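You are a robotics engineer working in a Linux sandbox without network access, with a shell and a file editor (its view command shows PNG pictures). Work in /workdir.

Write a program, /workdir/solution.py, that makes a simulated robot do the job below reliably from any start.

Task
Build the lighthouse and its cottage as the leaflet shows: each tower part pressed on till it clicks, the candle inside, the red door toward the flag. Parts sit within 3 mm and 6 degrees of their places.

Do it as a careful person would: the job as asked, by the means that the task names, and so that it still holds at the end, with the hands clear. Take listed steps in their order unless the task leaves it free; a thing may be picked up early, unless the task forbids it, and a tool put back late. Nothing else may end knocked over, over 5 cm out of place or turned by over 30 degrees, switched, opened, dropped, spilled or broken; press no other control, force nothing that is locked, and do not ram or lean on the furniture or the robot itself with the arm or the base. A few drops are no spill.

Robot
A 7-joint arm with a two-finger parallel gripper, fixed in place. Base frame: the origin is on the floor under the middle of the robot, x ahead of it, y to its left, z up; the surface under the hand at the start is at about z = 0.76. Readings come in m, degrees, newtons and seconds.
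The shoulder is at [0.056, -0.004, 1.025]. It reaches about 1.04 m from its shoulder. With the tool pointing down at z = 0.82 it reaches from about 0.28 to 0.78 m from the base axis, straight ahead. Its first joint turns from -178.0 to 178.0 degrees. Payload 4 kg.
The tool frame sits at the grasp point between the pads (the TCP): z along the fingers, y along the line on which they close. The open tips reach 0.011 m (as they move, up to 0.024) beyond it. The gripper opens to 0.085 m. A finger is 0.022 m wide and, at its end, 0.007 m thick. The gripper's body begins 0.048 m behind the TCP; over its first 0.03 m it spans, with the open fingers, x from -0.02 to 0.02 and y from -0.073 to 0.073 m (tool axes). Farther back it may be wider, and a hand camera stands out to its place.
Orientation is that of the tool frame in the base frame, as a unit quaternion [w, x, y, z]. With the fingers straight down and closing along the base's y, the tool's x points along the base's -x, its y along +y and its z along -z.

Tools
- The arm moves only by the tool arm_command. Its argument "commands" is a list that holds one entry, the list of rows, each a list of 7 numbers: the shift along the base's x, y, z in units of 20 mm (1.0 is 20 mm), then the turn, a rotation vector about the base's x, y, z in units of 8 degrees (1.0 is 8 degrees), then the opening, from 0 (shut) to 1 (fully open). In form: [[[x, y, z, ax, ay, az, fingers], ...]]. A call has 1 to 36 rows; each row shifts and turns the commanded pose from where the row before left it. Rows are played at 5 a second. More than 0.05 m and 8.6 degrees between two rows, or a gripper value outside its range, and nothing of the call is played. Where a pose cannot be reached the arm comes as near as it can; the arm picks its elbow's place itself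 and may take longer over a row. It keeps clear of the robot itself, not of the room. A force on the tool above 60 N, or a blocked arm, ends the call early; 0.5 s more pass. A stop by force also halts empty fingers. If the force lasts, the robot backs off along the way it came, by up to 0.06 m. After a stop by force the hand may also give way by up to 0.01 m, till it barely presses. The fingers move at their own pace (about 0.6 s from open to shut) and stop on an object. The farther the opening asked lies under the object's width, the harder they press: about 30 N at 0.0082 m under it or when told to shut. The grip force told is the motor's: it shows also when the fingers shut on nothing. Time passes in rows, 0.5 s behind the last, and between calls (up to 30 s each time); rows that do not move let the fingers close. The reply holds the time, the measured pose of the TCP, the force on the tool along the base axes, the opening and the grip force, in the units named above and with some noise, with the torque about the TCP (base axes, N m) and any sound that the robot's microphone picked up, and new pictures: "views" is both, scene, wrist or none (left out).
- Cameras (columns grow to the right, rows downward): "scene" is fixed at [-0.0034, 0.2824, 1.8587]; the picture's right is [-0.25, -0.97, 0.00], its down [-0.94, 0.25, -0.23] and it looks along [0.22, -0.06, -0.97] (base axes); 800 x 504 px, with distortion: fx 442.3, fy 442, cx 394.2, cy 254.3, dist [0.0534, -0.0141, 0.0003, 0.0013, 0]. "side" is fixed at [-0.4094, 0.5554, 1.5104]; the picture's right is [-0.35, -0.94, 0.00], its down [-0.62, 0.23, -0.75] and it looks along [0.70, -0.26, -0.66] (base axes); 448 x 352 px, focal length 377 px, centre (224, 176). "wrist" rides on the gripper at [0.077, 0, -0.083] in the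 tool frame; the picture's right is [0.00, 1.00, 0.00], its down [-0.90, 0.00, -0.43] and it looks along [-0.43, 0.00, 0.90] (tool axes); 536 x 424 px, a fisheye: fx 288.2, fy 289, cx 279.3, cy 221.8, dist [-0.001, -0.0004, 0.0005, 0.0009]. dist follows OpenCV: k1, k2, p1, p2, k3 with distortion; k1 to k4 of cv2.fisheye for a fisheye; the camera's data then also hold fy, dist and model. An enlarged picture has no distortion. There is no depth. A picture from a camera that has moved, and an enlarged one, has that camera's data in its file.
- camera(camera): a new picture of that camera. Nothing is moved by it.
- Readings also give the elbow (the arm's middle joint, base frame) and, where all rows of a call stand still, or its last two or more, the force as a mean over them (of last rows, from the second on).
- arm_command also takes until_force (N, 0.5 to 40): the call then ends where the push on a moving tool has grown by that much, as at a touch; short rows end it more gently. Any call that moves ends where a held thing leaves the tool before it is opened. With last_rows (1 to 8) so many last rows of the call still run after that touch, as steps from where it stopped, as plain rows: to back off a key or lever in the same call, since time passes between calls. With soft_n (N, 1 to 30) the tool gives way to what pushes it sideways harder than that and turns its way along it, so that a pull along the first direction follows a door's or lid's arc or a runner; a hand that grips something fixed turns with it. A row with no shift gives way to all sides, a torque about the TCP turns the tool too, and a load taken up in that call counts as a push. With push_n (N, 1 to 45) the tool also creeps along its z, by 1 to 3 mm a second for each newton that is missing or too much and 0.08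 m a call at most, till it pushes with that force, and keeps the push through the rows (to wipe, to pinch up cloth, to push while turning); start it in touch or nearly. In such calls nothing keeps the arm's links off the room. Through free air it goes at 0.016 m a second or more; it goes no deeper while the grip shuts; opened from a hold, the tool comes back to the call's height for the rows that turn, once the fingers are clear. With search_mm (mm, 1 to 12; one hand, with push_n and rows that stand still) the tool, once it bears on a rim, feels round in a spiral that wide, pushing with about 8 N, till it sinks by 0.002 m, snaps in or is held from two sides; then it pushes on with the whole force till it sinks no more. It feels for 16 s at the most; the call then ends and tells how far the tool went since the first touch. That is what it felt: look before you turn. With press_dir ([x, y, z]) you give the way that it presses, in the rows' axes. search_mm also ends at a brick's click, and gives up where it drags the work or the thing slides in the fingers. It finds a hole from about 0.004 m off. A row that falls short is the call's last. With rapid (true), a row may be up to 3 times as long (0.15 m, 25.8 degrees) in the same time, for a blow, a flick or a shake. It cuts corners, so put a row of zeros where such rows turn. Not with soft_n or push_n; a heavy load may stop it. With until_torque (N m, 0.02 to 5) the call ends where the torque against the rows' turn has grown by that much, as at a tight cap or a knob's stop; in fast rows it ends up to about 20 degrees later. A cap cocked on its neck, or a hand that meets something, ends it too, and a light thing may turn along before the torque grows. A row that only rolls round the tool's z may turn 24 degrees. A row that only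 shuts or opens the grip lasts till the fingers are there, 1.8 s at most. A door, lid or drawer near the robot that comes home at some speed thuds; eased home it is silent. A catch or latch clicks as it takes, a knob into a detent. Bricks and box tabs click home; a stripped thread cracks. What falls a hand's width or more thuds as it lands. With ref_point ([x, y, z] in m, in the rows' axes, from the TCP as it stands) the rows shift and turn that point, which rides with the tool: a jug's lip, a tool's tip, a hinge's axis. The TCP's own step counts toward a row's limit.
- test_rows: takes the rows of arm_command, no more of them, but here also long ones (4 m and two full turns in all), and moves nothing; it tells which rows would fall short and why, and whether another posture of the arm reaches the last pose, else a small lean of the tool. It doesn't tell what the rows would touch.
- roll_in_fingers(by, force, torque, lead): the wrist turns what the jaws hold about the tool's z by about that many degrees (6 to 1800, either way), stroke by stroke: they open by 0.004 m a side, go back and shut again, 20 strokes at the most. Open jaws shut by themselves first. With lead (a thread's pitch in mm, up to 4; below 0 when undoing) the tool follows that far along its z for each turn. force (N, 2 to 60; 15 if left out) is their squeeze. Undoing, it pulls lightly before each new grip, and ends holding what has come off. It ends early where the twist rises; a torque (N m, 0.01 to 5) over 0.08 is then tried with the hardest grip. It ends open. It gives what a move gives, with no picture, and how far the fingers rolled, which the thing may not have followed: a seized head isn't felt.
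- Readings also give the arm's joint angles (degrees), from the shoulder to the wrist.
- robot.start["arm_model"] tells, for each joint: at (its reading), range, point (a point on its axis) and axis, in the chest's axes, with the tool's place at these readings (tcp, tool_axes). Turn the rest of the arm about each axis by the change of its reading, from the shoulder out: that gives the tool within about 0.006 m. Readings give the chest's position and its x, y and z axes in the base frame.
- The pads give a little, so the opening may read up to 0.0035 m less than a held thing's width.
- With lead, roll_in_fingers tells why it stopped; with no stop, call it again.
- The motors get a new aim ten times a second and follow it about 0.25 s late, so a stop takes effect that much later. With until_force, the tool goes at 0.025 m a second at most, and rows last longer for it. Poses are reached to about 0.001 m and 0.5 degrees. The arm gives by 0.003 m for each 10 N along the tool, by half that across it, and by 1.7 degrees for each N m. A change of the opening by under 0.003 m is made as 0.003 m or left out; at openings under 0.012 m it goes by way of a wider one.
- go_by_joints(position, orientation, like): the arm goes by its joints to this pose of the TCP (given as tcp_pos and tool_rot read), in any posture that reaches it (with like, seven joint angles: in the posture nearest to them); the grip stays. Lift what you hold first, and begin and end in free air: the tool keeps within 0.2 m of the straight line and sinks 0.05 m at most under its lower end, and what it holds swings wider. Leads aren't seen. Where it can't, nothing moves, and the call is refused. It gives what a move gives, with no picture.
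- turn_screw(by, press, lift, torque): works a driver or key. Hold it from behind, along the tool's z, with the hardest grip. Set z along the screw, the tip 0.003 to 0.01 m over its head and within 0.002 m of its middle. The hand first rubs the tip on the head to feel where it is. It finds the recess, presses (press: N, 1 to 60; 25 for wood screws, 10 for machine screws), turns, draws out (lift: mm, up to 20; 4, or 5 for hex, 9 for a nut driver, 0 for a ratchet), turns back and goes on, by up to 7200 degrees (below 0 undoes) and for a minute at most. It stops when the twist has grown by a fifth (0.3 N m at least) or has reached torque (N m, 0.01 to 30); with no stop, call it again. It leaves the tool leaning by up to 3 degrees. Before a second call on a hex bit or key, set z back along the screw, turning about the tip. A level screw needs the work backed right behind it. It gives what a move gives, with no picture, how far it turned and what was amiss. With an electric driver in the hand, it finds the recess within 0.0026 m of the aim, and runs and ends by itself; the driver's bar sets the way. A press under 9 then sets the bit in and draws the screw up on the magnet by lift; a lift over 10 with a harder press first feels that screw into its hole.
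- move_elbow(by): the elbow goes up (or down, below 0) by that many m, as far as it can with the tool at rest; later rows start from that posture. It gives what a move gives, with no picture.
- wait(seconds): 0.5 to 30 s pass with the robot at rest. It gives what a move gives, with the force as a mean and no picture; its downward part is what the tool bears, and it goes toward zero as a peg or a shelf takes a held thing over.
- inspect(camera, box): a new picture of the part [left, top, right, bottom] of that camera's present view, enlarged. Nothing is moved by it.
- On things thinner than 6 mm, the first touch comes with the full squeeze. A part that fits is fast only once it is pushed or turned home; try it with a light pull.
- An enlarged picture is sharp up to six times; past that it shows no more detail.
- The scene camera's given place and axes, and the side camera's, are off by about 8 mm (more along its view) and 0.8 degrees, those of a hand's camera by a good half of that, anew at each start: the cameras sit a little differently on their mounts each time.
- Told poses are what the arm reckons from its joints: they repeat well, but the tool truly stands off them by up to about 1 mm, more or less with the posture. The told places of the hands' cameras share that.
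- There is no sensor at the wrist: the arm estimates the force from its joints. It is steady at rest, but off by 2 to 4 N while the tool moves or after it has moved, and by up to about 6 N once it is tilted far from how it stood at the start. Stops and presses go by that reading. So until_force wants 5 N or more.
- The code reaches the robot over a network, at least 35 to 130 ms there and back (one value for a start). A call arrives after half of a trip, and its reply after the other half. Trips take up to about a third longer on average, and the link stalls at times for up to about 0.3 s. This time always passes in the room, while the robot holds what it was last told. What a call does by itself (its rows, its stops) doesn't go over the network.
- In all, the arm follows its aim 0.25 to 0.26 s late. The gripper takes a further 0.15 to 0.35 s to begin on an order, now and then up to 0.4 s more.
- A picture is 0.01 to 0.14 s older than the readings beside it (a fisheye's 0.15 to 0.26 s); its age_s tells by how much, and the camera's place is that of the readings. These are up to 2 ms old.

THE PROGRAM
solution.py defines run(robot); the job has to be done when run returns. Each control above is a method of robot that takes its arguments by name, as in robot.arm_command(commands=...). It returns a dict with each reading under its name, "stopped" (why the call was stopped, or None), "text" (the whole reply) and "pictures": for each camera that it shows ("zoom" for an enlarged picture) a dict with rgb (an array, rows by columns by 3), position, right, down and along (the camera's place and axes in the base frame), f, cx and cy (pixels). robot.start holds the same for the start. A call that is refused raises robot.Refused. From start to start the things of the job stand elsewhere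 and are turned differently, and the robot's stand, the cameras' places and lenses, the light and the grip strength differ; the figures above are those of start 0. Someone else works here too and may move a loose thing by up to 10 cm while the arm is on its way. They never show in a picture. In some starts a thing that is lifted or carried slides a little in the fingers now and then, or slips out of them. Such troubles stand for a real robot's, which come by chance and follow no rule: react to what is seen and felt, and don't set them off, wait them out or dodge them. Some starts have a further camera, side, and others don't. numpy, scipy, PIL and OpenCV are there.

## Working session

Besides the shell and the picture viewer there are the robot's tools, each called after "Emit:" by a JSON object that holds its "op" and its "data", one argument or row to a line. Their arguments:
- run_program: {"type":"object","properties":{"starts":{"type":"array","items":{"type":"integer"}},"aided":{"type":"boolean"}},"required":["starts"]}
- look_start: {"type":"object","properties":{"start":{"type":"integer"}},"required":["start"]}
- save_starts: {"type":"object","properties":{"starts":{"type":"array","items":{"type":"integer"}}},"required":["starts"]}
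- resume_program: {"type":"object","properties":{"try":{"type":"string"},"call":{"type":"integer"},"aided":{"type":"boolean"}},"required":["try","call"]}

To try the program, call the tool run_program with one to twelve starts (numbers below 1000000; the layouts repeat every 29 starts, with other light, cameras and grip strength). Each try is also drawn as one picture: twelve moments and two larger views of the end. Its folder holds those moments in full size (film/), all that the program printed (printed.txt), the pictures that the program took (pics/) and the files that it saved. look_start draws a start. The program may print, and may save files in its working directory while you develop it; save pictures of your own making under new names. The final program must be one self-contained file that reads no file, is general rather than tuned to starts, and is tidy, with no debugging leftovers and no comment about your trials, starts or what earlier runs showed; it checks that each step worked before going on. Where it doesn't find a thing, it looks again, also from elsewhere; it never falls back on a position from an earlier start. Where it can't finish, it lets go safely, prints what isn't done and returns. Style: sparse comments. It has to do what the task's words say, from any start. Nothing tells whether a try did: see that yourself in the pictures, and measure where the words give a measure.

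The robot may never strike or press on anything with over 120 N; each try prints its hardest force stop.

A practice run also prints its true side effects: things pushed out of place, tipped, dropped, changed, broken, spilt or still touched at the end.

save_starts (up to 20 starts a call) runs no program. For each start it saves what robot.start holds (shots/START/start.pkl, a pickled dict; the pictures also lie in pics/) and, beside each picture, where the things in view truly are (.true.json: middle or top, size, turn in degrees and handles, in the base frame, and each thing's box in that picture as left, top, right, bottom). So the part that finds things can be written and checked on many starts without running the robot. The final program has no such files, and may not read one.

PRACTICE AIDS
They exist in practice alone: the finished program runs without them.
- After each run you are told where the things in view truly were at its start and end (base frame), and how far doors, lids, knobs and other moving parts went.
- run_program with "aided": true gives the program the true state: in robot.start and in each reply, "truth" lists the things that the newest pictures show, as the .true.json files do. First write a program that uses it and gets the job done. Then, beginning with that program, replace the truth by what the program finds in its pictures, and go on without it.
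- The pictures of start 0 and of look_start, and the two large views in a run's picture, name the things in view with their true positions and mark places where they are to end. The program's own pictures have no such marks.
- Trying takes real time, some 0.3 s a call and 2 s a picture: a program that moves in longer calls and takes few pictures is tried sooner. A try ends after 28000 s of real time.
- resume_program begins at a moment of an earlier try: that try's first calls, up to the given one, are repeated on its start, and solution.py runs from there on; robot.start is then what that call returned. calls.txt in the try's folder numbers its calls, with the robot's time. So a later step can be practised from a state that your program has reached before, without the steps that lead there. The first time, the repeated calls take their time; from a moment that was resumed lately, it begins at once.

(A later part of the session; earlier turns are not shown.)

```bash
cd /workdir && cat src/e_arm.py src/i_plan.py
```

```text
# ---------------------------------------------------------------- the arm

SPAN = 0.732
JOINT_STIFFNESS = np.array([1150, 1150, 1150, 1150, 575, 575, 575])  # N m / rad


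class Trouble(Exception):
    """A step did not go as planned."""


class Kinematics:
    def __init__(self, start):
        model = start["arm_model"]
        chest = Pose(np.array(start["chest axes"]).T, start["chest position"])
        self.zero, self.limits = np.radians(model["at"]), np.radians(model["range"])
        self.points, self.axes = chest(model["point"]), unit(np.array(model["axis"]) @ chest.R.T)
        self.tool = told_pose(start)

    def forward(self, q):
        R, p = np.eye(3), np.zeros(3)
        points, axes = np.zeros((7, 3)), np.zeros((7, 3))
        for i in range(7):
            points[i], axes[i] = R @ self.points[i] + p, R @ self.axes[i]
            R = R @ spin(self.axes[i] * (q[i] - self.zero[i]))
            p = points[i] - R @ self.points[i]
        tool = Pose(R, p) @ self.tool
        return tool, np.vstack([np.cross(axes, tool.p - points).T, 0.2 * axes.T])

    def descend(self, pose, q):
        low, high = self.limits.T + np.radians([[5, 5, 5, 8, 5, 4, 8], [-5, -5, -5, -5, -5, -4, -8]])
        for i in range(40):
            tool, J = self.forward(q)
            error = np.r_[pose.p - tool.p, 0.2 * cv2.Rodrigues(pose.R @ tool.R.T)[0][:, 0]]
            if np.linalg.norm(error) < 0.7 * MM:
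                return q
            inverse = J.T @ np.linalg.inv(J @ J.T + 2e-4 * np.eye(6))
            upright = -0.3 * q * [0, 0, 1, 0, 0, 0, 0] * (i < 6)
            step = inverse @ error + upright - inverse @ (J @ upright)
            q = np.clip(q + step / max(1, np.abs(step).max() / 0.6), low, high)
        return None

    def wrist(self, tcp, direction):
        """Where the wrist is, seen from the shoulder."""
        return tcp - direction * np.linalg.norm(self.tool.p - self.points[5]) - self.points[1]

    def pulled_in(self, pose):
        wrist = self.wrist(pose.p, pose.R[:, 2])
        over = np.hypot(*wrist[:2]) - np.sqrt(max(SPAN ** 2 - wrist[2] ** 2, 0.01))
        return pose.shifted(-max(over, 0) * unit(level(wrist)))

    def solve(self, pose):
        """Joint angles (degrees) with the elbow up that reach a pose, or None."""
        wrist = self.wrist(pose.p, pose.R[:, 2])
        if not 0.25 < np.linalg.norm(wrist) < SPAN:
            return None
        found = []
        for roll, bend in ((0, 60), (0, -50), (90, 50), (-90, 50)):
            q = np.radians([heading(wrist), 45, 0, 75, roll, bend, 0])
            for last in (0, 120, -120):
                trial = np.r_[q[:6], np.radians(last)]
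                if self.forward(trial)[0].R[:, 0] @ pose.R[:, 0] > self.forward(q)[0].R[:, 0] @ pose.R[:, 0]:
                    q = trial
            q = self.descend(pose, q)
            if q is not None:
                found.append(np.degrees(q))
                if abs(found[-1][4]) < 60:
                    break
        return min(found, key=strain, default=None)


def strain(q):
    """How awkward a posture is: 0 is easy, 1 is near a joint's end."""
    over = [17 - q[1], abs(q[2]) - 30, 35 - q[3], q[3] - 125, abs(q[4]) - 70, abs(q[5]) - 100, abs(q[6]) - 110]
    return float(np.sum((np.maximum(over, 0) / [12, 60, 25, 15, 90, 15, 55]) ** 2))


def told_pose(reply):
    w, x, y, z = reply["tool_rot"]
    return Pose(Rotation.from_quat([x, y, z, w]).as_matrix(), reply["tcp_pos"])


class Arm:
    """Moves the tool. Poses are those that the hand camera implies; drift is their offset from the told ones."""

    def __init__(self, robot):
        self.robot, self.model, self.lens = robot, Kinematics(robot.start), robot.start["pictures"]["wrist"]
        self.frame = np.array(self.lens["rgb"].shape[1::-1])
        self.mount, self.cast, self.drift, self.snaps = Pose(), np.zeros(2), np.zeros(3), 0
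        self.note(robot.start)
        self.aim, self.opening = self.told, min(self.gap, OPEN)

    def note(self, reply):
        self.told, self.gap = told_pose(reply), reply["finger_gap"]
        self.force, self.joints = np.array(reply["contact_force"]), np.array(reply["joint angles"])
        self.stopped = reply["stopped"]
        heard = str(reply.get("heard"))
        self.snaps += heard.count("snap") + heard.count("click") - heard.count("pop")

    @property
    def pose(self):
        return self.told.shifted(-self.drift)

    def rows(self, poses, pace, turn_pace):
        rows, last = [], self.aim
        for pose in poses:
            pose = pose.shifted(self.drift)
            shift, twist = pose.p - last.p, np.degrees(rotvec(pose.R @ last.R.T))
            n = int(max(np.linalg.norm(shift) / pace, np.linalg.norm(twist) / turn_pace)) + 1
            rows += [[*map(float, shift / n / 0.02), *map(float, twist / n / 8), float(self.opening / OPEN)]] * n
            last = pose
        return rows

    def can_follow(self, poses):
        return "every row" in self.robot.test_rows(commands=[self.rows(poses, 1, 170)])["text"]

    def follow(self, poses, pace=0.02, pressing=False, **options):
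        """Goes through the poses on straight lines; tells whether nothing stopped it."""
        rows = self.rows(poses, pace, 7.5)
        rows.append([0] * 6 + rows[0][6:])
        for i in range(0, len(rows), 36):
            self.note(self.robot.arm_command(commands=[rows[i:i + 36]], **options))
            if self.stopped:
                self.aim = self.told
                return False
        self.aim = poses[-1].shifted(self.drift)
        distance, degrees = self.aim.apart(self.told)
        if not pressing and (distance > 2.5 * MM or degrees > 1.2) and np.linalg.norm(self.force) < 7:
            self.aim = self.told
        return True

    def settle(self, pose, within=0.35 * MM):
        """Works off what the joints leave of a move, asking a little less each time."""
        for count in range(7):
            error, twist = pose.p - self.pose.p, rotvec(pose.R @ self.pose.R.T)
            askew = np.linalg.norm(twist) > np.radians(0.5)
            if np.linalg.norm(error * [1, 1, 0.4]) < within + 0.05 * MM * count and not askew:
                break
            if not self.follow([Pose(spin(0.8 * askew * twist) @ self.aim.R, self.aim.p - self.drift + 0.8 * error)]):
                break

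    def creep(self, way, length):
        """Goes on in a direction till something is in the way, aiming so little ahead that the push stays light."""
        aim, start, gone = self.aim.shifted(-self.drift), self.pose.p, 0
        while True:
            before, ahead = gone, min(gone + 0.007, length)
            self.follow([aim.shifted(way * ahead)], 0.0012, True)
            gone = (self.pose.p - start) @ way
            if ahead == length or gone < before + 0.003:
                return

    def push(self, pose, force):
        """Pushes straight down at a pose, by aiming as far off as the arm gives under that force."""
        J = self.model.forward(np.radians(self.joints))[1]
        give = -force * J @ (J[2] / JOINT_STIFFNESS)
        give[:3] -= force * 0.15 * MM * (Z + pose.R[:, 2] * pose.R[2, 2])
        self.follow([Pose(spin(give[3:] / 0.2) @ pose.R, pose.p + give[:3])] * 3, 0.004, True)

    def ease_off(self):
        self.follow([self.pose], 0.008, True)

    def bear_down(self, snaps, most):
        """Pushes harder and harder till so many joints are fast; tells whether the fingers kept their footing."""
        start, gap, aside = self.pose, self.gap, np.zeros(3)
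        for force in range(20, most + 1, 5):
            self.push(Pose(start.R, level(start.p - aside) + Z * self.pose.p[2]), force)
            aside += 0.5 * (self.pose.p - start.p)
            steady = self.pose.p[2] > start.p[2] - 0.0045 and abs(self.gap - gap) < 0.004
            if self.snaps >= snaps or not steady:
                break
        self.ease_off()
        return steady

    def feel_for_hole(self):
        """Pushes lightly and pulls to each side in turn, ever farther; tells whether the tool sank."""
        start = self.pose
        for step in range(18):
            self.push(start.shifted(turn(Z, 100 * step) @ X * 0.8 * MM * np.sqrt(step)), 8)
            if self.pose.p[2] < start.p[2] - 0.0017:
                break
        self.ease_off()
        return self.pose.p[2] < start.p[2] - 0.0017

    def grip(self, opening):
        self.opening = float(np.clip(opening, 0, OPEN))
        self.note(self.robot.arm_command(commands=[[[0] * 6 + [self.opening / OPEN]] * 3]))

    def change_posture(self, pose):
        """Goes to a pose by the joints, in the plain posture, unless the robot refuses."""
        joints = self.model.solve(pose)
        x, y, z, w = Rotation.from_matrix(pose.R).as_quat().tolist()
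        with contextlib.suppress(self.robot.Refused):
            if joints is not None:
                self.note(self.robot.go_by_joints(position=pose.p.tolist(), orientation=[w, x, y, z],
                                                  like=joints.tolist()))
                self.aim = self.told

    def picture(self, corners):
        view = View(self.robot.inspect(camera="wrist", box=[int(c) for c in corners])["pictures"]["zoom"], self.cast)
        view.tool, view.gap = Pose(self.told.R, view.told.p - self.told.R @ CAMERA.p), self.gap
        view.correct(self.mount)
        self.drift = self.told.p - view.tool.p
        return view

    def look(self, point, half):
        """An enlarged picture from the hand camera that spans so far round a point."""
        v = (self.pose @ self.mount @ CAMERA).into(point)
        centre = unit(v[:2]) * np.radians(angle(v, Z)) * self.lens["f"] + [self.lens["cx"], self.lens["cy"]]
        reach = min(np.arctan(half / np.linalg.norm(v)) * self.lens["f"], 170)
        centre = np.clip(centre, 60, self.frame - 60)
        return self.picture(np.r_[np.maximum(centre - reach, 0), np.minimum(centre + reach, self.frame)])

    def look_wide(self):
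        return self.picture(np.tile(self.frame, 2) * [0.04, 0, 0.96, 0.71])


# ---------------------------------------------------------------- choosing grasps

def lack(room, wanted):
    return np.clip(1 - room / wanted, 0, 2) ** 2


@functools.lru_cache(maxsize=None)
def pad_places(width, bottom, top, pitch):
    """Where the TCP may be, in the plane of a band's axis, for the pads to cover it; with a cost, best first."""
    R, tip = DOWN @ turn(Y, pitch), tip_reach(width * MM) / MM
    axis = np.outer(np.linspace(bottom, top, 24), Z)
    step = np.clip((top - bottom) / 8, 1.5, 4)
    across = np.arange(-int(18 / step), int(18 / step) + 1) * step
    places = axis.mean(0) - box(across, [0], tip - np.arange(-10, min(width, 26), 0.9)) @ R.T
    x, _, z = ((axis - places[:, None]) @ R).transpose(2, 0, 1)
    held = np.clip(np.min([11 - np.abs(x), tip - z, z - tip + 36], 0) / 4, 0, 1)
    length = held.mean(1) * (top - bottom)
    off_middle, depth = ((held * a).sum(1) / (held.sum(1) + 1e-9) for a in (x, tip - z))
    cost = 6 / np.clip(length, 0.1, 20) + (off_middle / 9) ** 2 + (depth / 40) ** 2
    order = [i for i in np.argsort(cost) if length[i] > 3.5]
    return places[order] * MM, cost[order]


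def pads_clear(part, R, places, width):
    """For each TCP place, whether the pads would shut on nothing wider than the band."""
    skin, tip = part.shape.skin @ R, tip_reach(width * MM)
    x, _, z = (skin[np.abs(skin[:, 1]) > (width / 2 + 1.2) * MM] - (places @ R)[:, None]).transpose(2, 0, 1)
    return ~((np.abs(x) < 0.0125) & (z < tip + 0.002) & (z > tip - 0.04)).any(1)


def graze(width):
    """How far the finger tips may be aimed into the ground: a thin thing is taken with them brushing it."""
    return Z * 1.8 * MM * (width < 20)


class Grips:
    """All the ways to set the hand round a part, in the part's frame, up to an angle with its axis.

    At an angle of 0 only those are kept from which the camera sees the part's front.
    """

    def __init__(self, part, steepest):
        self.kinds = [(band, pitch, direction) for band in part.bands for direction in band[3]
                      for pitch in range(-165, 181, 15)
                      if abs(pitch) <= steepest and (steepest or abs(wrap(direction)) <= 40)]
        self.turns = np.array([turn(Z, direction) @ DOWN @ turn(Y, pitch) for _, pitch, direction in self.kinds])
        heights = np.array([(band[1] + band[2]) / 2 * MM for band, _, _ in self.kinds])
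        self.places = np.outer(heights, Z) - 0.018 * self.turns[:, :, 2]
        self.costs = np.abs(heights - part.shape.middle[2]) / 0.1 + [
            0.2 * part.bands.index(band) + (band[0] < 10) + part.stands * 0.6 * min(abs(pitch) / 15, 1.5)
            for band, pitch, _ in self.kinds]


grips_of = functools.lru_cache(maxsize=None)(Grips)


class Stance:
    """The hand round a part: its pose, the opening it comes and goes with and how far back it is clear."""

    def __init__(self, tool, opening, back, cost):
        self.tool, self.opening, self.back, self.cost = tool, opening, back, cost


class Move:
    """A way to take a part and set it down at target; grasp is the tool's pose in the part's frame."""

    def __init__(self, grasp, width, take, leave, target, cost):
        self.grasp, self.width, self.take, self.leave, self.target, self.cost = grasp, width, take, leave, target, cost


class Planner:
    def __init__(self, world, model):
        self.world, self.model = world, model

    def unease(self, grips, pose, chosen=slice(None)):
        """A cheap measure of how awkward each grip is for the arm."""
        at = pose(grips.places[chosen])
        x, y, z = np.moveaxis(pose.R @ grips.turns[chosen], -1, 0)
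        out = unit(at * [1, 1, 0])
        side = x + x[:, 2:] / (1.001 - z[:, 2:]) * (z - Z)
        roll = np.degrees(np.arccos(np.clip((unit(side) * out).sum(1), -1, 1)))
        tilt = np.degrees(np.arccos(np.clip(-z[:, 2], -1, 1)))
        stretch = np.linalg.norm(self.model.wrist(at, z), axis=1) - SPAN
        return ((tilt / 50) ** 2 + 99 * (tilt > 68) + (y[:, 2] / 0.4) ** 2 + np.minimum((z * out).sum(1), 0) ** 2
                + roll / 600 + (np.maximum(roll - 80, 0) / 60) ** 2
                + 0.5 * np.maximum(1 + stretch / 0.03, 0) ** 2 + 99 * (stretch > 0.005))

    def tip_costs(self, part, pose, R, places, width):
        """For each TCP place, how tight it is for the finger tips."""
        across = np.outer([-1, 1], np.array([0.5, 5, 10]) + width / 2).ravel()
        tips = box([-11, 0, 11], across, [0]) * MM + Z * tip_reach(width * MM)
        points = pose(places[:, None] + tips @ R.T).reshape(-1, 3)
        room = self.world.room(points + graze(width), self.world.bodies(part), 0.004).reshape(len(places), -1).min(1)
        clear = self.world.clear_of_clutter(points).reshape(len(places), -1).min(1)
        return 0.6 * lack(room, 3 * MM) + 99 * (room < 0) + 4 * lack(clear, 0.012)

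    def stance(self, part, pose, grasp, width, rise=0.0):
        """How the hand fits round a part at a pose, or None."""
        world, tool = self.world, pose @ grasp
        skin = grasp.into(part.shape.skin)
        back = max(tip_reach(width * MM) - skin[np.abs(skin[:, 0]) < 0.02, 2].min() + 0.012, 0.035)
        stack = [other.shape for other in world.parts if other.placed and other.at == part.at]
        beneath = [BOARD, SHORE] + (stack if rise else [])
        low_bodies = [body for body in world.bodies(part) if body[0] in beneath]
        tall_bodies = [body for body in world.bodies(part) if body[0] not in beneath]
        best = None
        for play, price in ((18, 0), (11, 0.15), (6, 0.6)):
            gap = int(min(width + play, OPEN / MM))
            (opened, berth), (shut, shut_berth) = hand_cloud(gap), hand_cloud(int(width))
            sweep = np.vstack([opened - Z * back * share for share in (0, 0.33, 0.67, 1)])
            if world.room(grasp(sweep), [(part.shape, Pose())], 0.002, False).min() < 1.5 * MM:
                continue
            points, berth = tool(np.vstack([sweep, shut])), np.r_[np.tile(berth, 4), shut_berth]
            low = (world.room(points + graze(width), low_bodies, 0.014) - berth).min()
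            beside = (world.room(points, tall_bodies, 0.014, False) - berth).min()
            if low < -0.3 * MM or beside < 1.5 * MM:
                continue
            crowding = (0.3 * lack(low, 2 * MM) + 2 * lack(beside, 7 * MM)
                        + 4 * lack(world.clear_of_clutter(points).min(), 0.012))
            if best is None or price + crowding < best.cost:
                best = Stance(tool, gap * MM, back, price + crowding)
            if crowding < 0.15:
                break
        for shift in (0 * Z, -back * tool.R[:, 2], Z * (rise + 0.02)) if best else ():
            joints = self.model.solve(tool.shifted(shift))
            if joints is None:
                return None
            best.cost += strain(joints) / 3
        return best

    def move(self, part, targets, steepest, limit, rise=0.0):
        """The best Move from the part's pose to one of (pose, cost), or None."""
        grips, pose = grips_of(part, steepest), part.pose
        here = grips.costs + self.unease(grips, pose)
        for tool in part.failed:
            here += 1.2 * (((pose.R @ grips.turns) * tool.R).sum((1, 2)) > 2.9)
        chosen = np.flatnonzero(here < limit)
        if not targets or not len(chosen):
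            return None
        totals = here[chosen, None] + np.array([cost + self.unease(grips, at, chosen) for at, cost in targets]).T
        best = None
        for n in np.argsort(totals.min(1)):
            (band, pitch, direction), R, total = grips.kinds[chosen[n]], grips.turns[chosen[n]], totals[n]
            places, costs = pad_places(*band[:3], pitch)
            if total.min() + costs[0] > limit:
                continue
            places = places @ turn(Z, direction).T
            tight, takes = self.tip_costs(part, pose, R, places, band[0]), {}
            usable = tight < 99
            usable[usable] = pads_clear(part, R, places[usable], band[0])
            places, costs, tight = places[usable], costs[usable], tight[usable]
            for k in np.argsort(total)[:6] if len(places) else ():
                if total[k] + costs[0] + 0.05 > limit:
                    break
                target = targets[k][0]
                tighter = np.maximum(tight, self.tip_costs(part, target, R, places, band[0]))
                i = np.argmin(costs + tighter)
                grasp, cost = Pose(R, places[i]), total[k] + costs[i] + 99 * (tighter[i] >= 99)
                if cost + 0.05 > limit:
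                    continue
                if i not in takes:
                    takes[i] = self.stance(part, pose, grasp, band[0])
                if not takes[i] or cost + takes[i].cost + 0.05 > limit:
                    break
                leave = self.stance(part, target, grasp, band[0], rise)
                if leave and cost + takes[i].cost + leave.cost < limit:
                    limit = cost + takes[i].cost + leave.cost
                    best = Move(grasp, band[0] * MM, takes[i], leave, target, limit)
        return best

    def seats(self, part):
        """The flag may go in at any turn, to be set right afterwards."""
        return [(self.world.island @ part.seat @ Pose(turn(Z, yaw)), 0 if part.stands or not yaw else 0.6)
                for yaw in range(0, 360, part.stands and part.period or 15)]

    def to_seat(self, part, limit):
        return self.move(part, self.seats(part), part.steepest, limit, part.entry + HOVER)

    def pressing(self, part):
        """How the finger tips can bear on the top of a seated part, or None."""
        world, gap = self.world, part.press_gap
        skin, stances = part.shape.skin, []
        top, flat = part.pose(Z * skin[:, 2].max()), skin[skin[:, 2] > skin[:, 2].max() - MM, 0].max() > 0.005
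        others = [(other.shape, other.pose) for other in world.parts if other.pose and not world.in_tower(other)]
        for tilt, roll in itertools.product((0, 8, 16, 24, 32), range(-90, 91, 30)):
            R = hand_turn(-Z, roll, top) @ turn(Y, tilt)
            tool = Pose(R, top - R @ [-0.011 * bool(tilt and flat), 0, tip_reach(gap * MM)])
            joints, room = self.model.solve(tool.shifted(Z * 0.03)), world.room(tool(hand_cloud(gap)[0]), others).min()
            if joints is not None and room > 0.003:
                cost = tilt / 16 + abs(roll) / 300 + strain(joints) + 2 * lack(room, 0.015)
                stances.append(Stance(tool, gap * MM, 0.03, cost))
        return min(stances, key=lambda stance: stance.cost, default=None)

    def flanking(self, part):
        """How the hand can take a part of the tower from the side, or None."""
        width, bottom, top, directions = part.bands[0]
        turns = [turn(Z, direction) @ DOWN @ turn(Y, pitch) for direction in directions for pitch in (62, 72)]
        grasps = [Pose(R, Z * (bottom + top) / 2 * MM - R[:, 2] * (tip_reach(width * MM) - 0.012)) for R in turns]
        stances = filter(None, [self.stance(part, part.pose, grasp, width, 0.01) for grasp in grasps])
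        return min(stances, key=lambda stance: stance.cost + abs(roll_of(stance.tool)) / 150, default=None)

    def free_spots(self, part):
        """Up to three roomy places on the boards."""
        world = self.world
        places = np.reshape([board(grid(0 * Z, 0.091, 0.015)) for board in world.boards], (-1, 3))
        room = world.room(places + Z * 0.015, [b for b in world.bodies(part) if b[0] is not BOARD], 0.08, False)
        cost = -room + 0.3 * np.maximum(np.abs(np.linalg.norm(places[:, :2], axis=1) - 0.6) - 0.08, 0)
        cost += 0.04 * np.linalg.norm(places - part.pose.p, axis=1)
        cost += sum(0.1 * (np.linalg.norm(places - place, axis=1) < 0.05) for place in world.littered)
        spots = []
        for place in places[np.argsort(cost)]:
            if len(spots) < 3 and all(np.linalg.norm(place - spot) > 0.06 for spot in spots):
                spots.append(place)
        return spots

    def resting(self, part, rests, onward, steepest):
        """Poses clear of other things on a board, each with the cost of going on from it to one of onward."""
        others = [body for body in self.world.bodies(part) if body[0] is not BOARD]
        shape, grips, targets = part.shape, grips_of(part, steepest), []
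        then = grips.costs + np.min([cost + self.unease(grips, at) for at, cost in onward], 0)
        for (rank, spot), rest, yaw in itertools.product(enumerate(self.free_spots(part)), rests, range(0, 360, 30)):
            pose = standing(shape, turn(Z, yaw) @ rest).shifted(spot)
            if self.world.room(pose(shape.skin[some(len(shape.skin), 150)]), others, 0.02, False).min() > 0.012:
                targets.append((pose, 0.2 * rank + (then + self.unease(grips, pose)).min()))
        return [(pose, 2 * (cost - min(cost for _, cost in targets))) for pose, cost in targets]

    def to_board(self, part, limit):
        """The best Move to a place and turn on a board from which the part is easier to take, or None.
        An overturned part may be left leaning, to tip on to its foot, or else on its side."""
        ready = self.resting(part, part.usual, self.seats(part), part.steepest)
        move = self.move(part, ready, 180, limit)
        if not move and not part.stands:
            return self.move(part, self.resting(part, part.rests, self.seats(part), part.steepest), 180, limit)
        for lean in (40, 90) if ready and part.stands and angle(part.pose.R[:, 2], Z) > 60 else ():
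            leans = [turn(X, lean) @ turn(Z, yaw) for yaw in range(0, 360, 30 if part.round else 90)]
            move = move or self.move(part, self.resting(part, leans, ready, 180), 180, limit)
        return move
```

```bash
cd /workdir && cat src/b_parts.py src/f_world.py
```

```text
# ---------------------------------------------------------------- the things (mm)

BOARD_TOP, GRASS = 9 * MM, 30 * MM
TOWER_AT, COTTAGE_AT, FLAG_AT = (-49.5, 12.65), (47.9, 6.7), (17.8, -49.5)


def island_shape():
    shape = Shape().lathe([(34.05, 0), (34.05, 3.6), (24.7, 3.6), (24.7, 9.2), (23.2, 11)], at=TOWER_AT)
    for side in (-15, 15):
        shape.lathe([(4, 0), (4, 7.3), (2.65, 9.5)], at=(COTTAGE_AT[0] + side, COTTAGE_AT[1]))
    return shape.ring(4.15, 0, FLAG_AT).cover(circle(400) * [99, 67, 0] * MM, "grass")


def shore_shape():
    rim = circle(24)
    return Shape(6).block([*(rim * [128, 93, 0] - Z * 30), *(rim * [120, 85, 0] - Z * 8), *(rim * [106, 74, 0])],
                          edges=False)


def board_on_cloth():
    shape = Shape(8).block(box([-135, 135], [-120, 120], [-9, 0]))
    points = box(np.arange(-160, 161, 20), np.arange(-145, 146, 20.7), [0])
    out = (np.abs(points[:, :2]) - [135, 120]).max(1)
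    return shape.cover(points[out < -10] * MM, "wood").cover(points[out > 10] * MM, "cloth")


def storey_shape(r, colour):
    return Shape().lathe([(r, 0), (r - 2, 32), (r - 6.2, 32), (r - 6.2, 37.5), (r - 7.7, 39)], colour).ring(r - 4, 0)


def cottage_shape():
    shape = Shape().block(box([-28, 28], [-20, 20], [0, 30]), "white")
    for x in (-1, 1):
        shape.lathe([(3.8, 30), (3.8, 35.5), (2.3, 37)], at=(15 * x, 0)).ring(4.2, 0, (15 * x, 0))
        for y in (-20.1, 20.1):
            shape.line(*[(x * u, y, z) for u, z in ((13, 11.4), (21, 11.4), (21, 21.8), (13, 21.8), (13, 11.4))])
    return shape


def roof_shape():
    shape = Shape().block([*box([-30.2, 30.2], [-22, 22], [0, 8.4]), (-30.2, 0, 25.8), (30.2, 0, 25.8)], "navy")
    return shape.ring(4.2, 0, (-15, 0)).ring(4.2, 0, (15, 0))


def flag_shape():
    shape = Shape(1.2).lathe([(2.6, 0), (3.8, 1.3), (3.8, 16.6)], rings=[0])
    shape.lathe([(6.5, 16.6), (6.5, 46.8), (3.2, 51.2), (3.2, 89.5)], "white", rings=[0, 1])
    shape.lathe([(3.2, 89.5), (4.8, 92), (4.8, 96.2), (1.5, 99)], rings=[0, 3])
    pennant = [(3, 67.2), (34.2, 77.4), (3, 87.5)]
    return shape.block([(x, y, z) for x, z in pennant for y in (-1, 1)], "yellow")


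def gallery_shape():
    shape = Shape().lathe([(21, 0), (29, 9.2), (29, 17.4), (17.1, 17.4), (17.1, 24)], "navy", rings=[0, 1, 2, 4])
    return shape.ring(16, 25.2).ring(12.5, 24).ring(17, 0)


def candle_shape():
    shape = Shape(1).lathe([(12.1, 0), (12.1, 19.4)], "cream", rings=[1]).ring(12.15, 0.7)
    return shape.lathe([(2, 19.4), (4.5, 25), (1.1, 33)], "yellow", rings=[1])


def lantern_shape():
    return Shape(clear=True).lathe([(20.9, 0), (20.9, 38.4)]).ring(20.9, 3.1).ring(20.9, 35).ring(17.7, 38.4)


def dome_shape():
    shape = Shape().lathe([(25.7, 0), (25.7, 11), (3.3, 28)], "red", rings=[0, 1]).ring(21.3, 0)
    return shape.lathe([(3, 28), (4.8, 31.3), (4.8, 34.8), (1, 38.3)], rings=[1, 2])


ISLAND, SHORE = island_shape(), shore_shape()
LAWN = box(range(-10, 71, 5), range(-35, 36, 5), [0]) * MM
BOARD = Shape(10).block(box([-137, 137], [-122, 122], [-40, 0]))
BOARD_ON_CLOTH = board_on_cloth()
HOLDER = Shape().block(box([-20, 20], [-20, 20], [0, 22])).ring(4.4, 22)


class Part:
    """One piece of the kit.

    seat: its pose on the island; entry: how far it slides on; period: the turn after which it looks the same.
    bands: (width, bottom, top, directions) where the pads can take it.
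    rests: (tip about x, tip about y) in which it can lie, the usual one first. marks: points of its dark patches.
    press_gap: for a part that clicks, the opening at which the finger tips bear on its top.
    reversible: it looks the same with either end up.
    """

    def __init__(self, name, shape, colour, at, height, entry, bands, rests, period=0, marks=None, press_gap=None,
                 reversible=False):
        self.name, self.shape, self.colour, self.at, self.bands = name, shape, colour, at, bands
        self.seat, self.entry = Pose(None, np.array([*at, height]) * MM), entry * MM
        self.rests = [turn(Y, about_y) @ turn(X, about_x) for about_x, about_y in rests]
        self.period, self.marks, self.press_gap, self.clicks = period, marks, press_gap, press_gap is not None
        self.round, self.stands, self.reversible = period <= 90, rests[0] == (0, 0), reversible
        self.steepest, self.usual = (15, self.rests[:1]) if self.stands else (75, self.rests[:2])
        self.pose, self.last_at = None, None
        self.placed = self.staged = self.clicked = self.handled = self.strayed = self.doubtful = False
        self.presses = 0
        self.views, self.not_at, self.failed = [], [], []

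    def lose(self):
        self.last_at, self.pose = self.pose.p, None

    def upended(self, pose):
        return pose.turned(turn(pose.R[:, 0], 180), pose(self.shape.middle))

    def look(self, R):
        """Numbers that are the same for turns that give the same outline."""
        across = np.outer(R[:, 0], R[:, 0]).ravel() if self.stands else R[:, 0]
        return np.r_[R[:, 2], across * (not self.round)]

    def turns(self, thorough):
        """The ways in which it may lie on the table, also leaning on an edge."""
        yaws = [turn(Z, yaw) for yaw in np.linspace(0, 360, 2 * int(350 * self.shape.radius) + 2, endpoint=False)]
        turns = [yaw @ rest for rest in (self.rests if thorough else self.usual) for yaw in yaws]
        if self.stands and (thorough or self.round):
            turns += [turn(axis, 20) @ yaw for axis in circle(8) for yaw in yaws]
        return [turns[i] for i in thinned(np.array([self.look(R) for R in turns]), 0.013)]


def kit():
    """The parts in the leaflet's order."""
    around, finely = range(0, 360, 15), range(0, 360, 5)
    door = box([-3, 0, 3], [-20.1], [5, 9, 13]) * MM
    parts = [
        Part("cottage", cottage_shape(), "white", COTTAGE_AT, 0, 9.5, [(40, 0, 30, (0, 180)), (56, 0, 30, (90, 270))],
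             [(0, 0), (90, 0), (0, 90), (165, 0)], 360, door),
        Part("flag", flag_shape(), "white", FLAG_AT, -16.6, 16.6,
             [(13, 17, 47, finely), (6.4, 52, 66, finely), (7.6, 1, 16, finely), (9.6, 90, 98, finely)],
             [(side * about_x, about_y) for about_x, about_y in ((90, 10), (112, 10), (68, 10), (90, -30), (90, -70))
              for side in (1, -1)], 360),
        Part("roof", roof_shape(), "navy", COTTAGE_AT, 30, 7, [(60.4, 0, 20, (90, 270)), (44, 0, 8.4, (0, 180))],
             [(0, 0), (142, 0), (90, 0), (0, 90)], 180)]
    for i, name in enumerate(("large white storey", "large red storey", "small white storey", "small red storey")):
        r, colour = 29 - 2 * i, name.split()[1]
        pane = box([r - 0.9], [-2, 0, 2], [14, 16.5, 19]) * MM
        windows = np.vstack([pane @ turn(Z, yaw) for yaw in range(0, 360, 90)]) if colour == "white" else None
        parts.append(Part(name, storey_shape(r, colour), colour, TOWER_AT, 4 + 32 * i, 7, [(2 * r - 2, 6, 32, around)],
                          [(0, 0), (93.6, 0), (180, 0)], 90 if colour == "white" else 0, windows, 0))
    return parts + [
        Part("gallery", gallery_shape(), "navy", TOWER_AT, 132, 7, [(58, 9, 18, around)],
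             [(0, 0), (180, 0), (90, 0), (45, 0), (150, 0)], press_gap=22),
        Part("candle", candle_shape(), "cream", TOWER_AT, 150, 7, [(24, 0, 19, around)], [(0, 0), (90, 0)]),
        Part("lantern", lantern_shape(), "", TOWER_AT, 150, 7, [(42, 8, 38, around)], [(0, 0), (90, 0)],
             press_gap=31, reversible=True),
        Part("dome", dome_shape(), "red", TOWER_AT, 181, 7, [(51.4, 0, 11, around)],
             [(0, 0), (133, 0), (90, 0)], press_gap=0)]


# ---------------------------------------------------------------- the hand (mm, tool frame)

OPEN = 0.085
CAMERA = Pose([[0, -0.9026, -0.4305], [1, 0, 0], [0, -0.4305, 0.9026]], (0.077, 0, -0.083))


def tip_reach(gap):
    """How far the finger tips stand beyond the TCP at this opening."""
    return np.sqrt(0.0575 ** 2 - (gap / 2 - 0.0055) ** 2) - 0.033


@functools.lru_cache(maxsize=None)
def hand_shape(gap):
    half, tip = gap / 2, tip_reach(gap * MM) / MM
    shape = Shape(1.3)
    for side in ([1, 1, 1], [1, -1, 1]):
        shape.block(box([-11, 11], [half, half + 7], [tip - 38, tip]) * side, "finger", False)
        shape.block(box([-7.5, 7.5], [half + 7, half + 13.5], [tip - 45, tip - 6]) * side, "finger", False)
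    shape.step = 2.5 * MM
    for side in ([1, 1, 1], [1, -1, 1]):
        knee = box([-13.5, 13.5], [half + 1.5, half + 14], [tip - 39, tip - 48])
        shape.block(np.vstack([knee, box([-19.5, 19.5], [7, 19], [-78])]) * side, "link", False)
        elbow = box([-11, 11], [half + 12, half + 32], [tip - 46, tip - 58])
        shape.block(np.vstack([elbow, box([-11, 11], [35, 59 + gap / 9], [-82 - gap / 9])]) * side, "link", False)
    return shape.block([*box([-16, 16], [-18, 18], [-48]), *box([-31, 31], [-37, 37], [-82])], "link", False)


def hand(gap):
    return hand_shape(round(gap / MM))


def wrist_points():
    shape = Shape(4).lathe([(38, -350), (38, -82)])
    shape.block([*box([54, 84], [-13, 13], [-117, -83]), *box([30, 40], [-6, 6], [-120])])
    return shape.block(box([30, 67], [-42, 42], [-162, -128])).block(box([-51, -30], [-15, 15], [-119, -79])).skin


WRIST = wrist_points()


@functools.lru_cache(maxsize=None)
def hand_cloud(gap):
    """Points on the hand at an opening in mm, and the berth that each should keep."""
    shape = hand_shape(gap)
    berth = np.r_[np.where(shape.colours == "finger", 0, 2 * MM), np.full(len(WRIST), 6 * MM)]
    return np.vstack([shape.skin, WRIST]), berth


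# ---------------------------------------------------------------- the table

CELL, CELLS = 0.01, 241


class World:
    """What is known of the table and the things on it."""

    def __init__(self):
        self.table, self.parts = 0.76, kit()
        self.island, self.holder, self.boards, self.littered = None, None, [], []
        self.places = grid(Z * self.table, CELL * (CELLS // 2 + 0.1), CELL)
        self.cloth, self.bare = np.zeros((2, CELLS * CELLS), bool)
        self.top, self.clutter = np.ones((CELLS, CELLS), np.uint8), np.ones((CELLS, CELLS))

    def ground(self):
        bodies = [(BOARD, board) for board in self.boards] + [(HOLDER, self.holder)]
        return [body for body in bodies + [(SHORE, self.island), (ISLAND, self.island)] if body[1]]

    def things(self, without=None):
        return [(part.shape, part.pose) for part in self.parts if part.pose and part is not without]

    def bodies(self, without=None):
        return self.ground() + self.things(without)

    def assembly(self):
        """The island with the parts that are in place."""
        return Group([(ISLAND, Pose())] + [(part.shape, part.seat) for part in self.parts if part.placed])

    def move_island(self, pose):
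        self.island = Pose(turn(Z, heading(pose.R[:, 0])), pose.p)
        for part in self.parts:
            if part.placed:
                part.pose = self.island @ part.seat

    def misfit(self, part):
        """How far a part is from its seat: sideways, in height, in tilt and in turn."""
        pose = (self.island @ part.seat).inv() @ part.pose
        yaw = wrap(heading(pose.R[:, 0]), part.period) if part.period else 0
        shift = pose.p + (pose.R[:, 2] - Z) * part.shape.middle[2]
        return np.linalg.norm(shift[:2]), shift[2], angle(pose.R[:, 2], Z), abs(yaw)

    def at_seat(self, part):
        return np.linalg.norm(part.pose.p - self.island(part.seat.p)) < 0.02 and angle(part.pose.R[:, 2], Z) < 30

    def in_tower(self, part):
        return part.at == TOWER_AT and self.at_seat(part)

    def floor(self, points):
        """The likely height of the ground under each point."""
        on_island = SHORE.distance(self.island.into(points) * [1, 1, 0] - Z * MM) < 0
        return self.table + np.where(on_island, GRASS, 0.7 * BOARD_TOP)

    def map_table(self, views):
        """Finds the cloth's extent, and the large patches that show neither cloth nor wood: the other things."""
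        places = self.places
        for view in views:
            cloth, wood = (view.tint(hue, places) > 0.6 for hue in ("cloth", "wood"))
            seen = cloth | wood
            seen[seen] = ~view.covered(places[seen])
            self.cloth, self.bare = self.cloth | (seen & cloth), self.bare | seen
        self.bare |= self.room(places + Z * 0.006, self.ground(), 0.005) < 0.004
        cloth, strange = (cv2.medianBlur(m.reshape(CELLS, CELLS).astype(np.uint8), 3) for m in (self.cloth, ~self.bare))
        self.top = cv2.fillConvexPoly(0 * cloth, cv2.convexHull(cv2.findNonZero(cloth)), 1)
        middle = places[self.top.ravel() > 0].mean(0)
        in_front = (places - middle) @ unit(level(middle)) < 0
        strange &= self.top | ~in_front.reshape(CELLS, CELLS)
        large = cv2.morphologyEx(strange, cv2.MORPH_OPEN, np.ones((7, 7)))
        for _ in range(3):
            large = strange & cv2.dilate(large, np.ones((3, 3)))
        outside, inside = (cv2.distanceTransform(m, cv2.DIST_L2, 5) for m in (1 - large, large))
        self.clutter = np.minimum(outside - inside + large - 0.5, CELLS) * CELL

    @staticmethod
    def read(chart, points):
        return map_coordinates(chart, points[:, :2].T / CELL + CELLS // 2, float, order=1, mode="nearest")

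    def clear_of_clutter(self, points):
        """How far each point is from the other things on the table, which are low or lean back."""
        height = points[:, 2] - self.table
        return np.maximum(self.read(self.clutter, points) + 0.5 * np.maximum(height - 0.08, 0), height - 0.3)

    def open_table(self, points):
        near_top = cv2.dilate(self.top, np.ones((3, 3)))
        return (self.read(near_top, points) > 0.5) & (self.read(self.clutter, points) > -0.02)

    def room(self, points, bodies, reach=0.05, table=True):
        """How far each point is from the bodies and the table, up to reach."""
        room = np.minimum(points[:, 2] - self.table, reach) if table else np.full(len(points), reach)
        for shape, pose in bodies:
            near = np.linalg.norm(points - pose(shape.middle), axis=1) < shape.radius + reach
            if near.any():
                room[near] = np.minimum(room[near], shape.distance(pose.into(points[near])))
        return room
```

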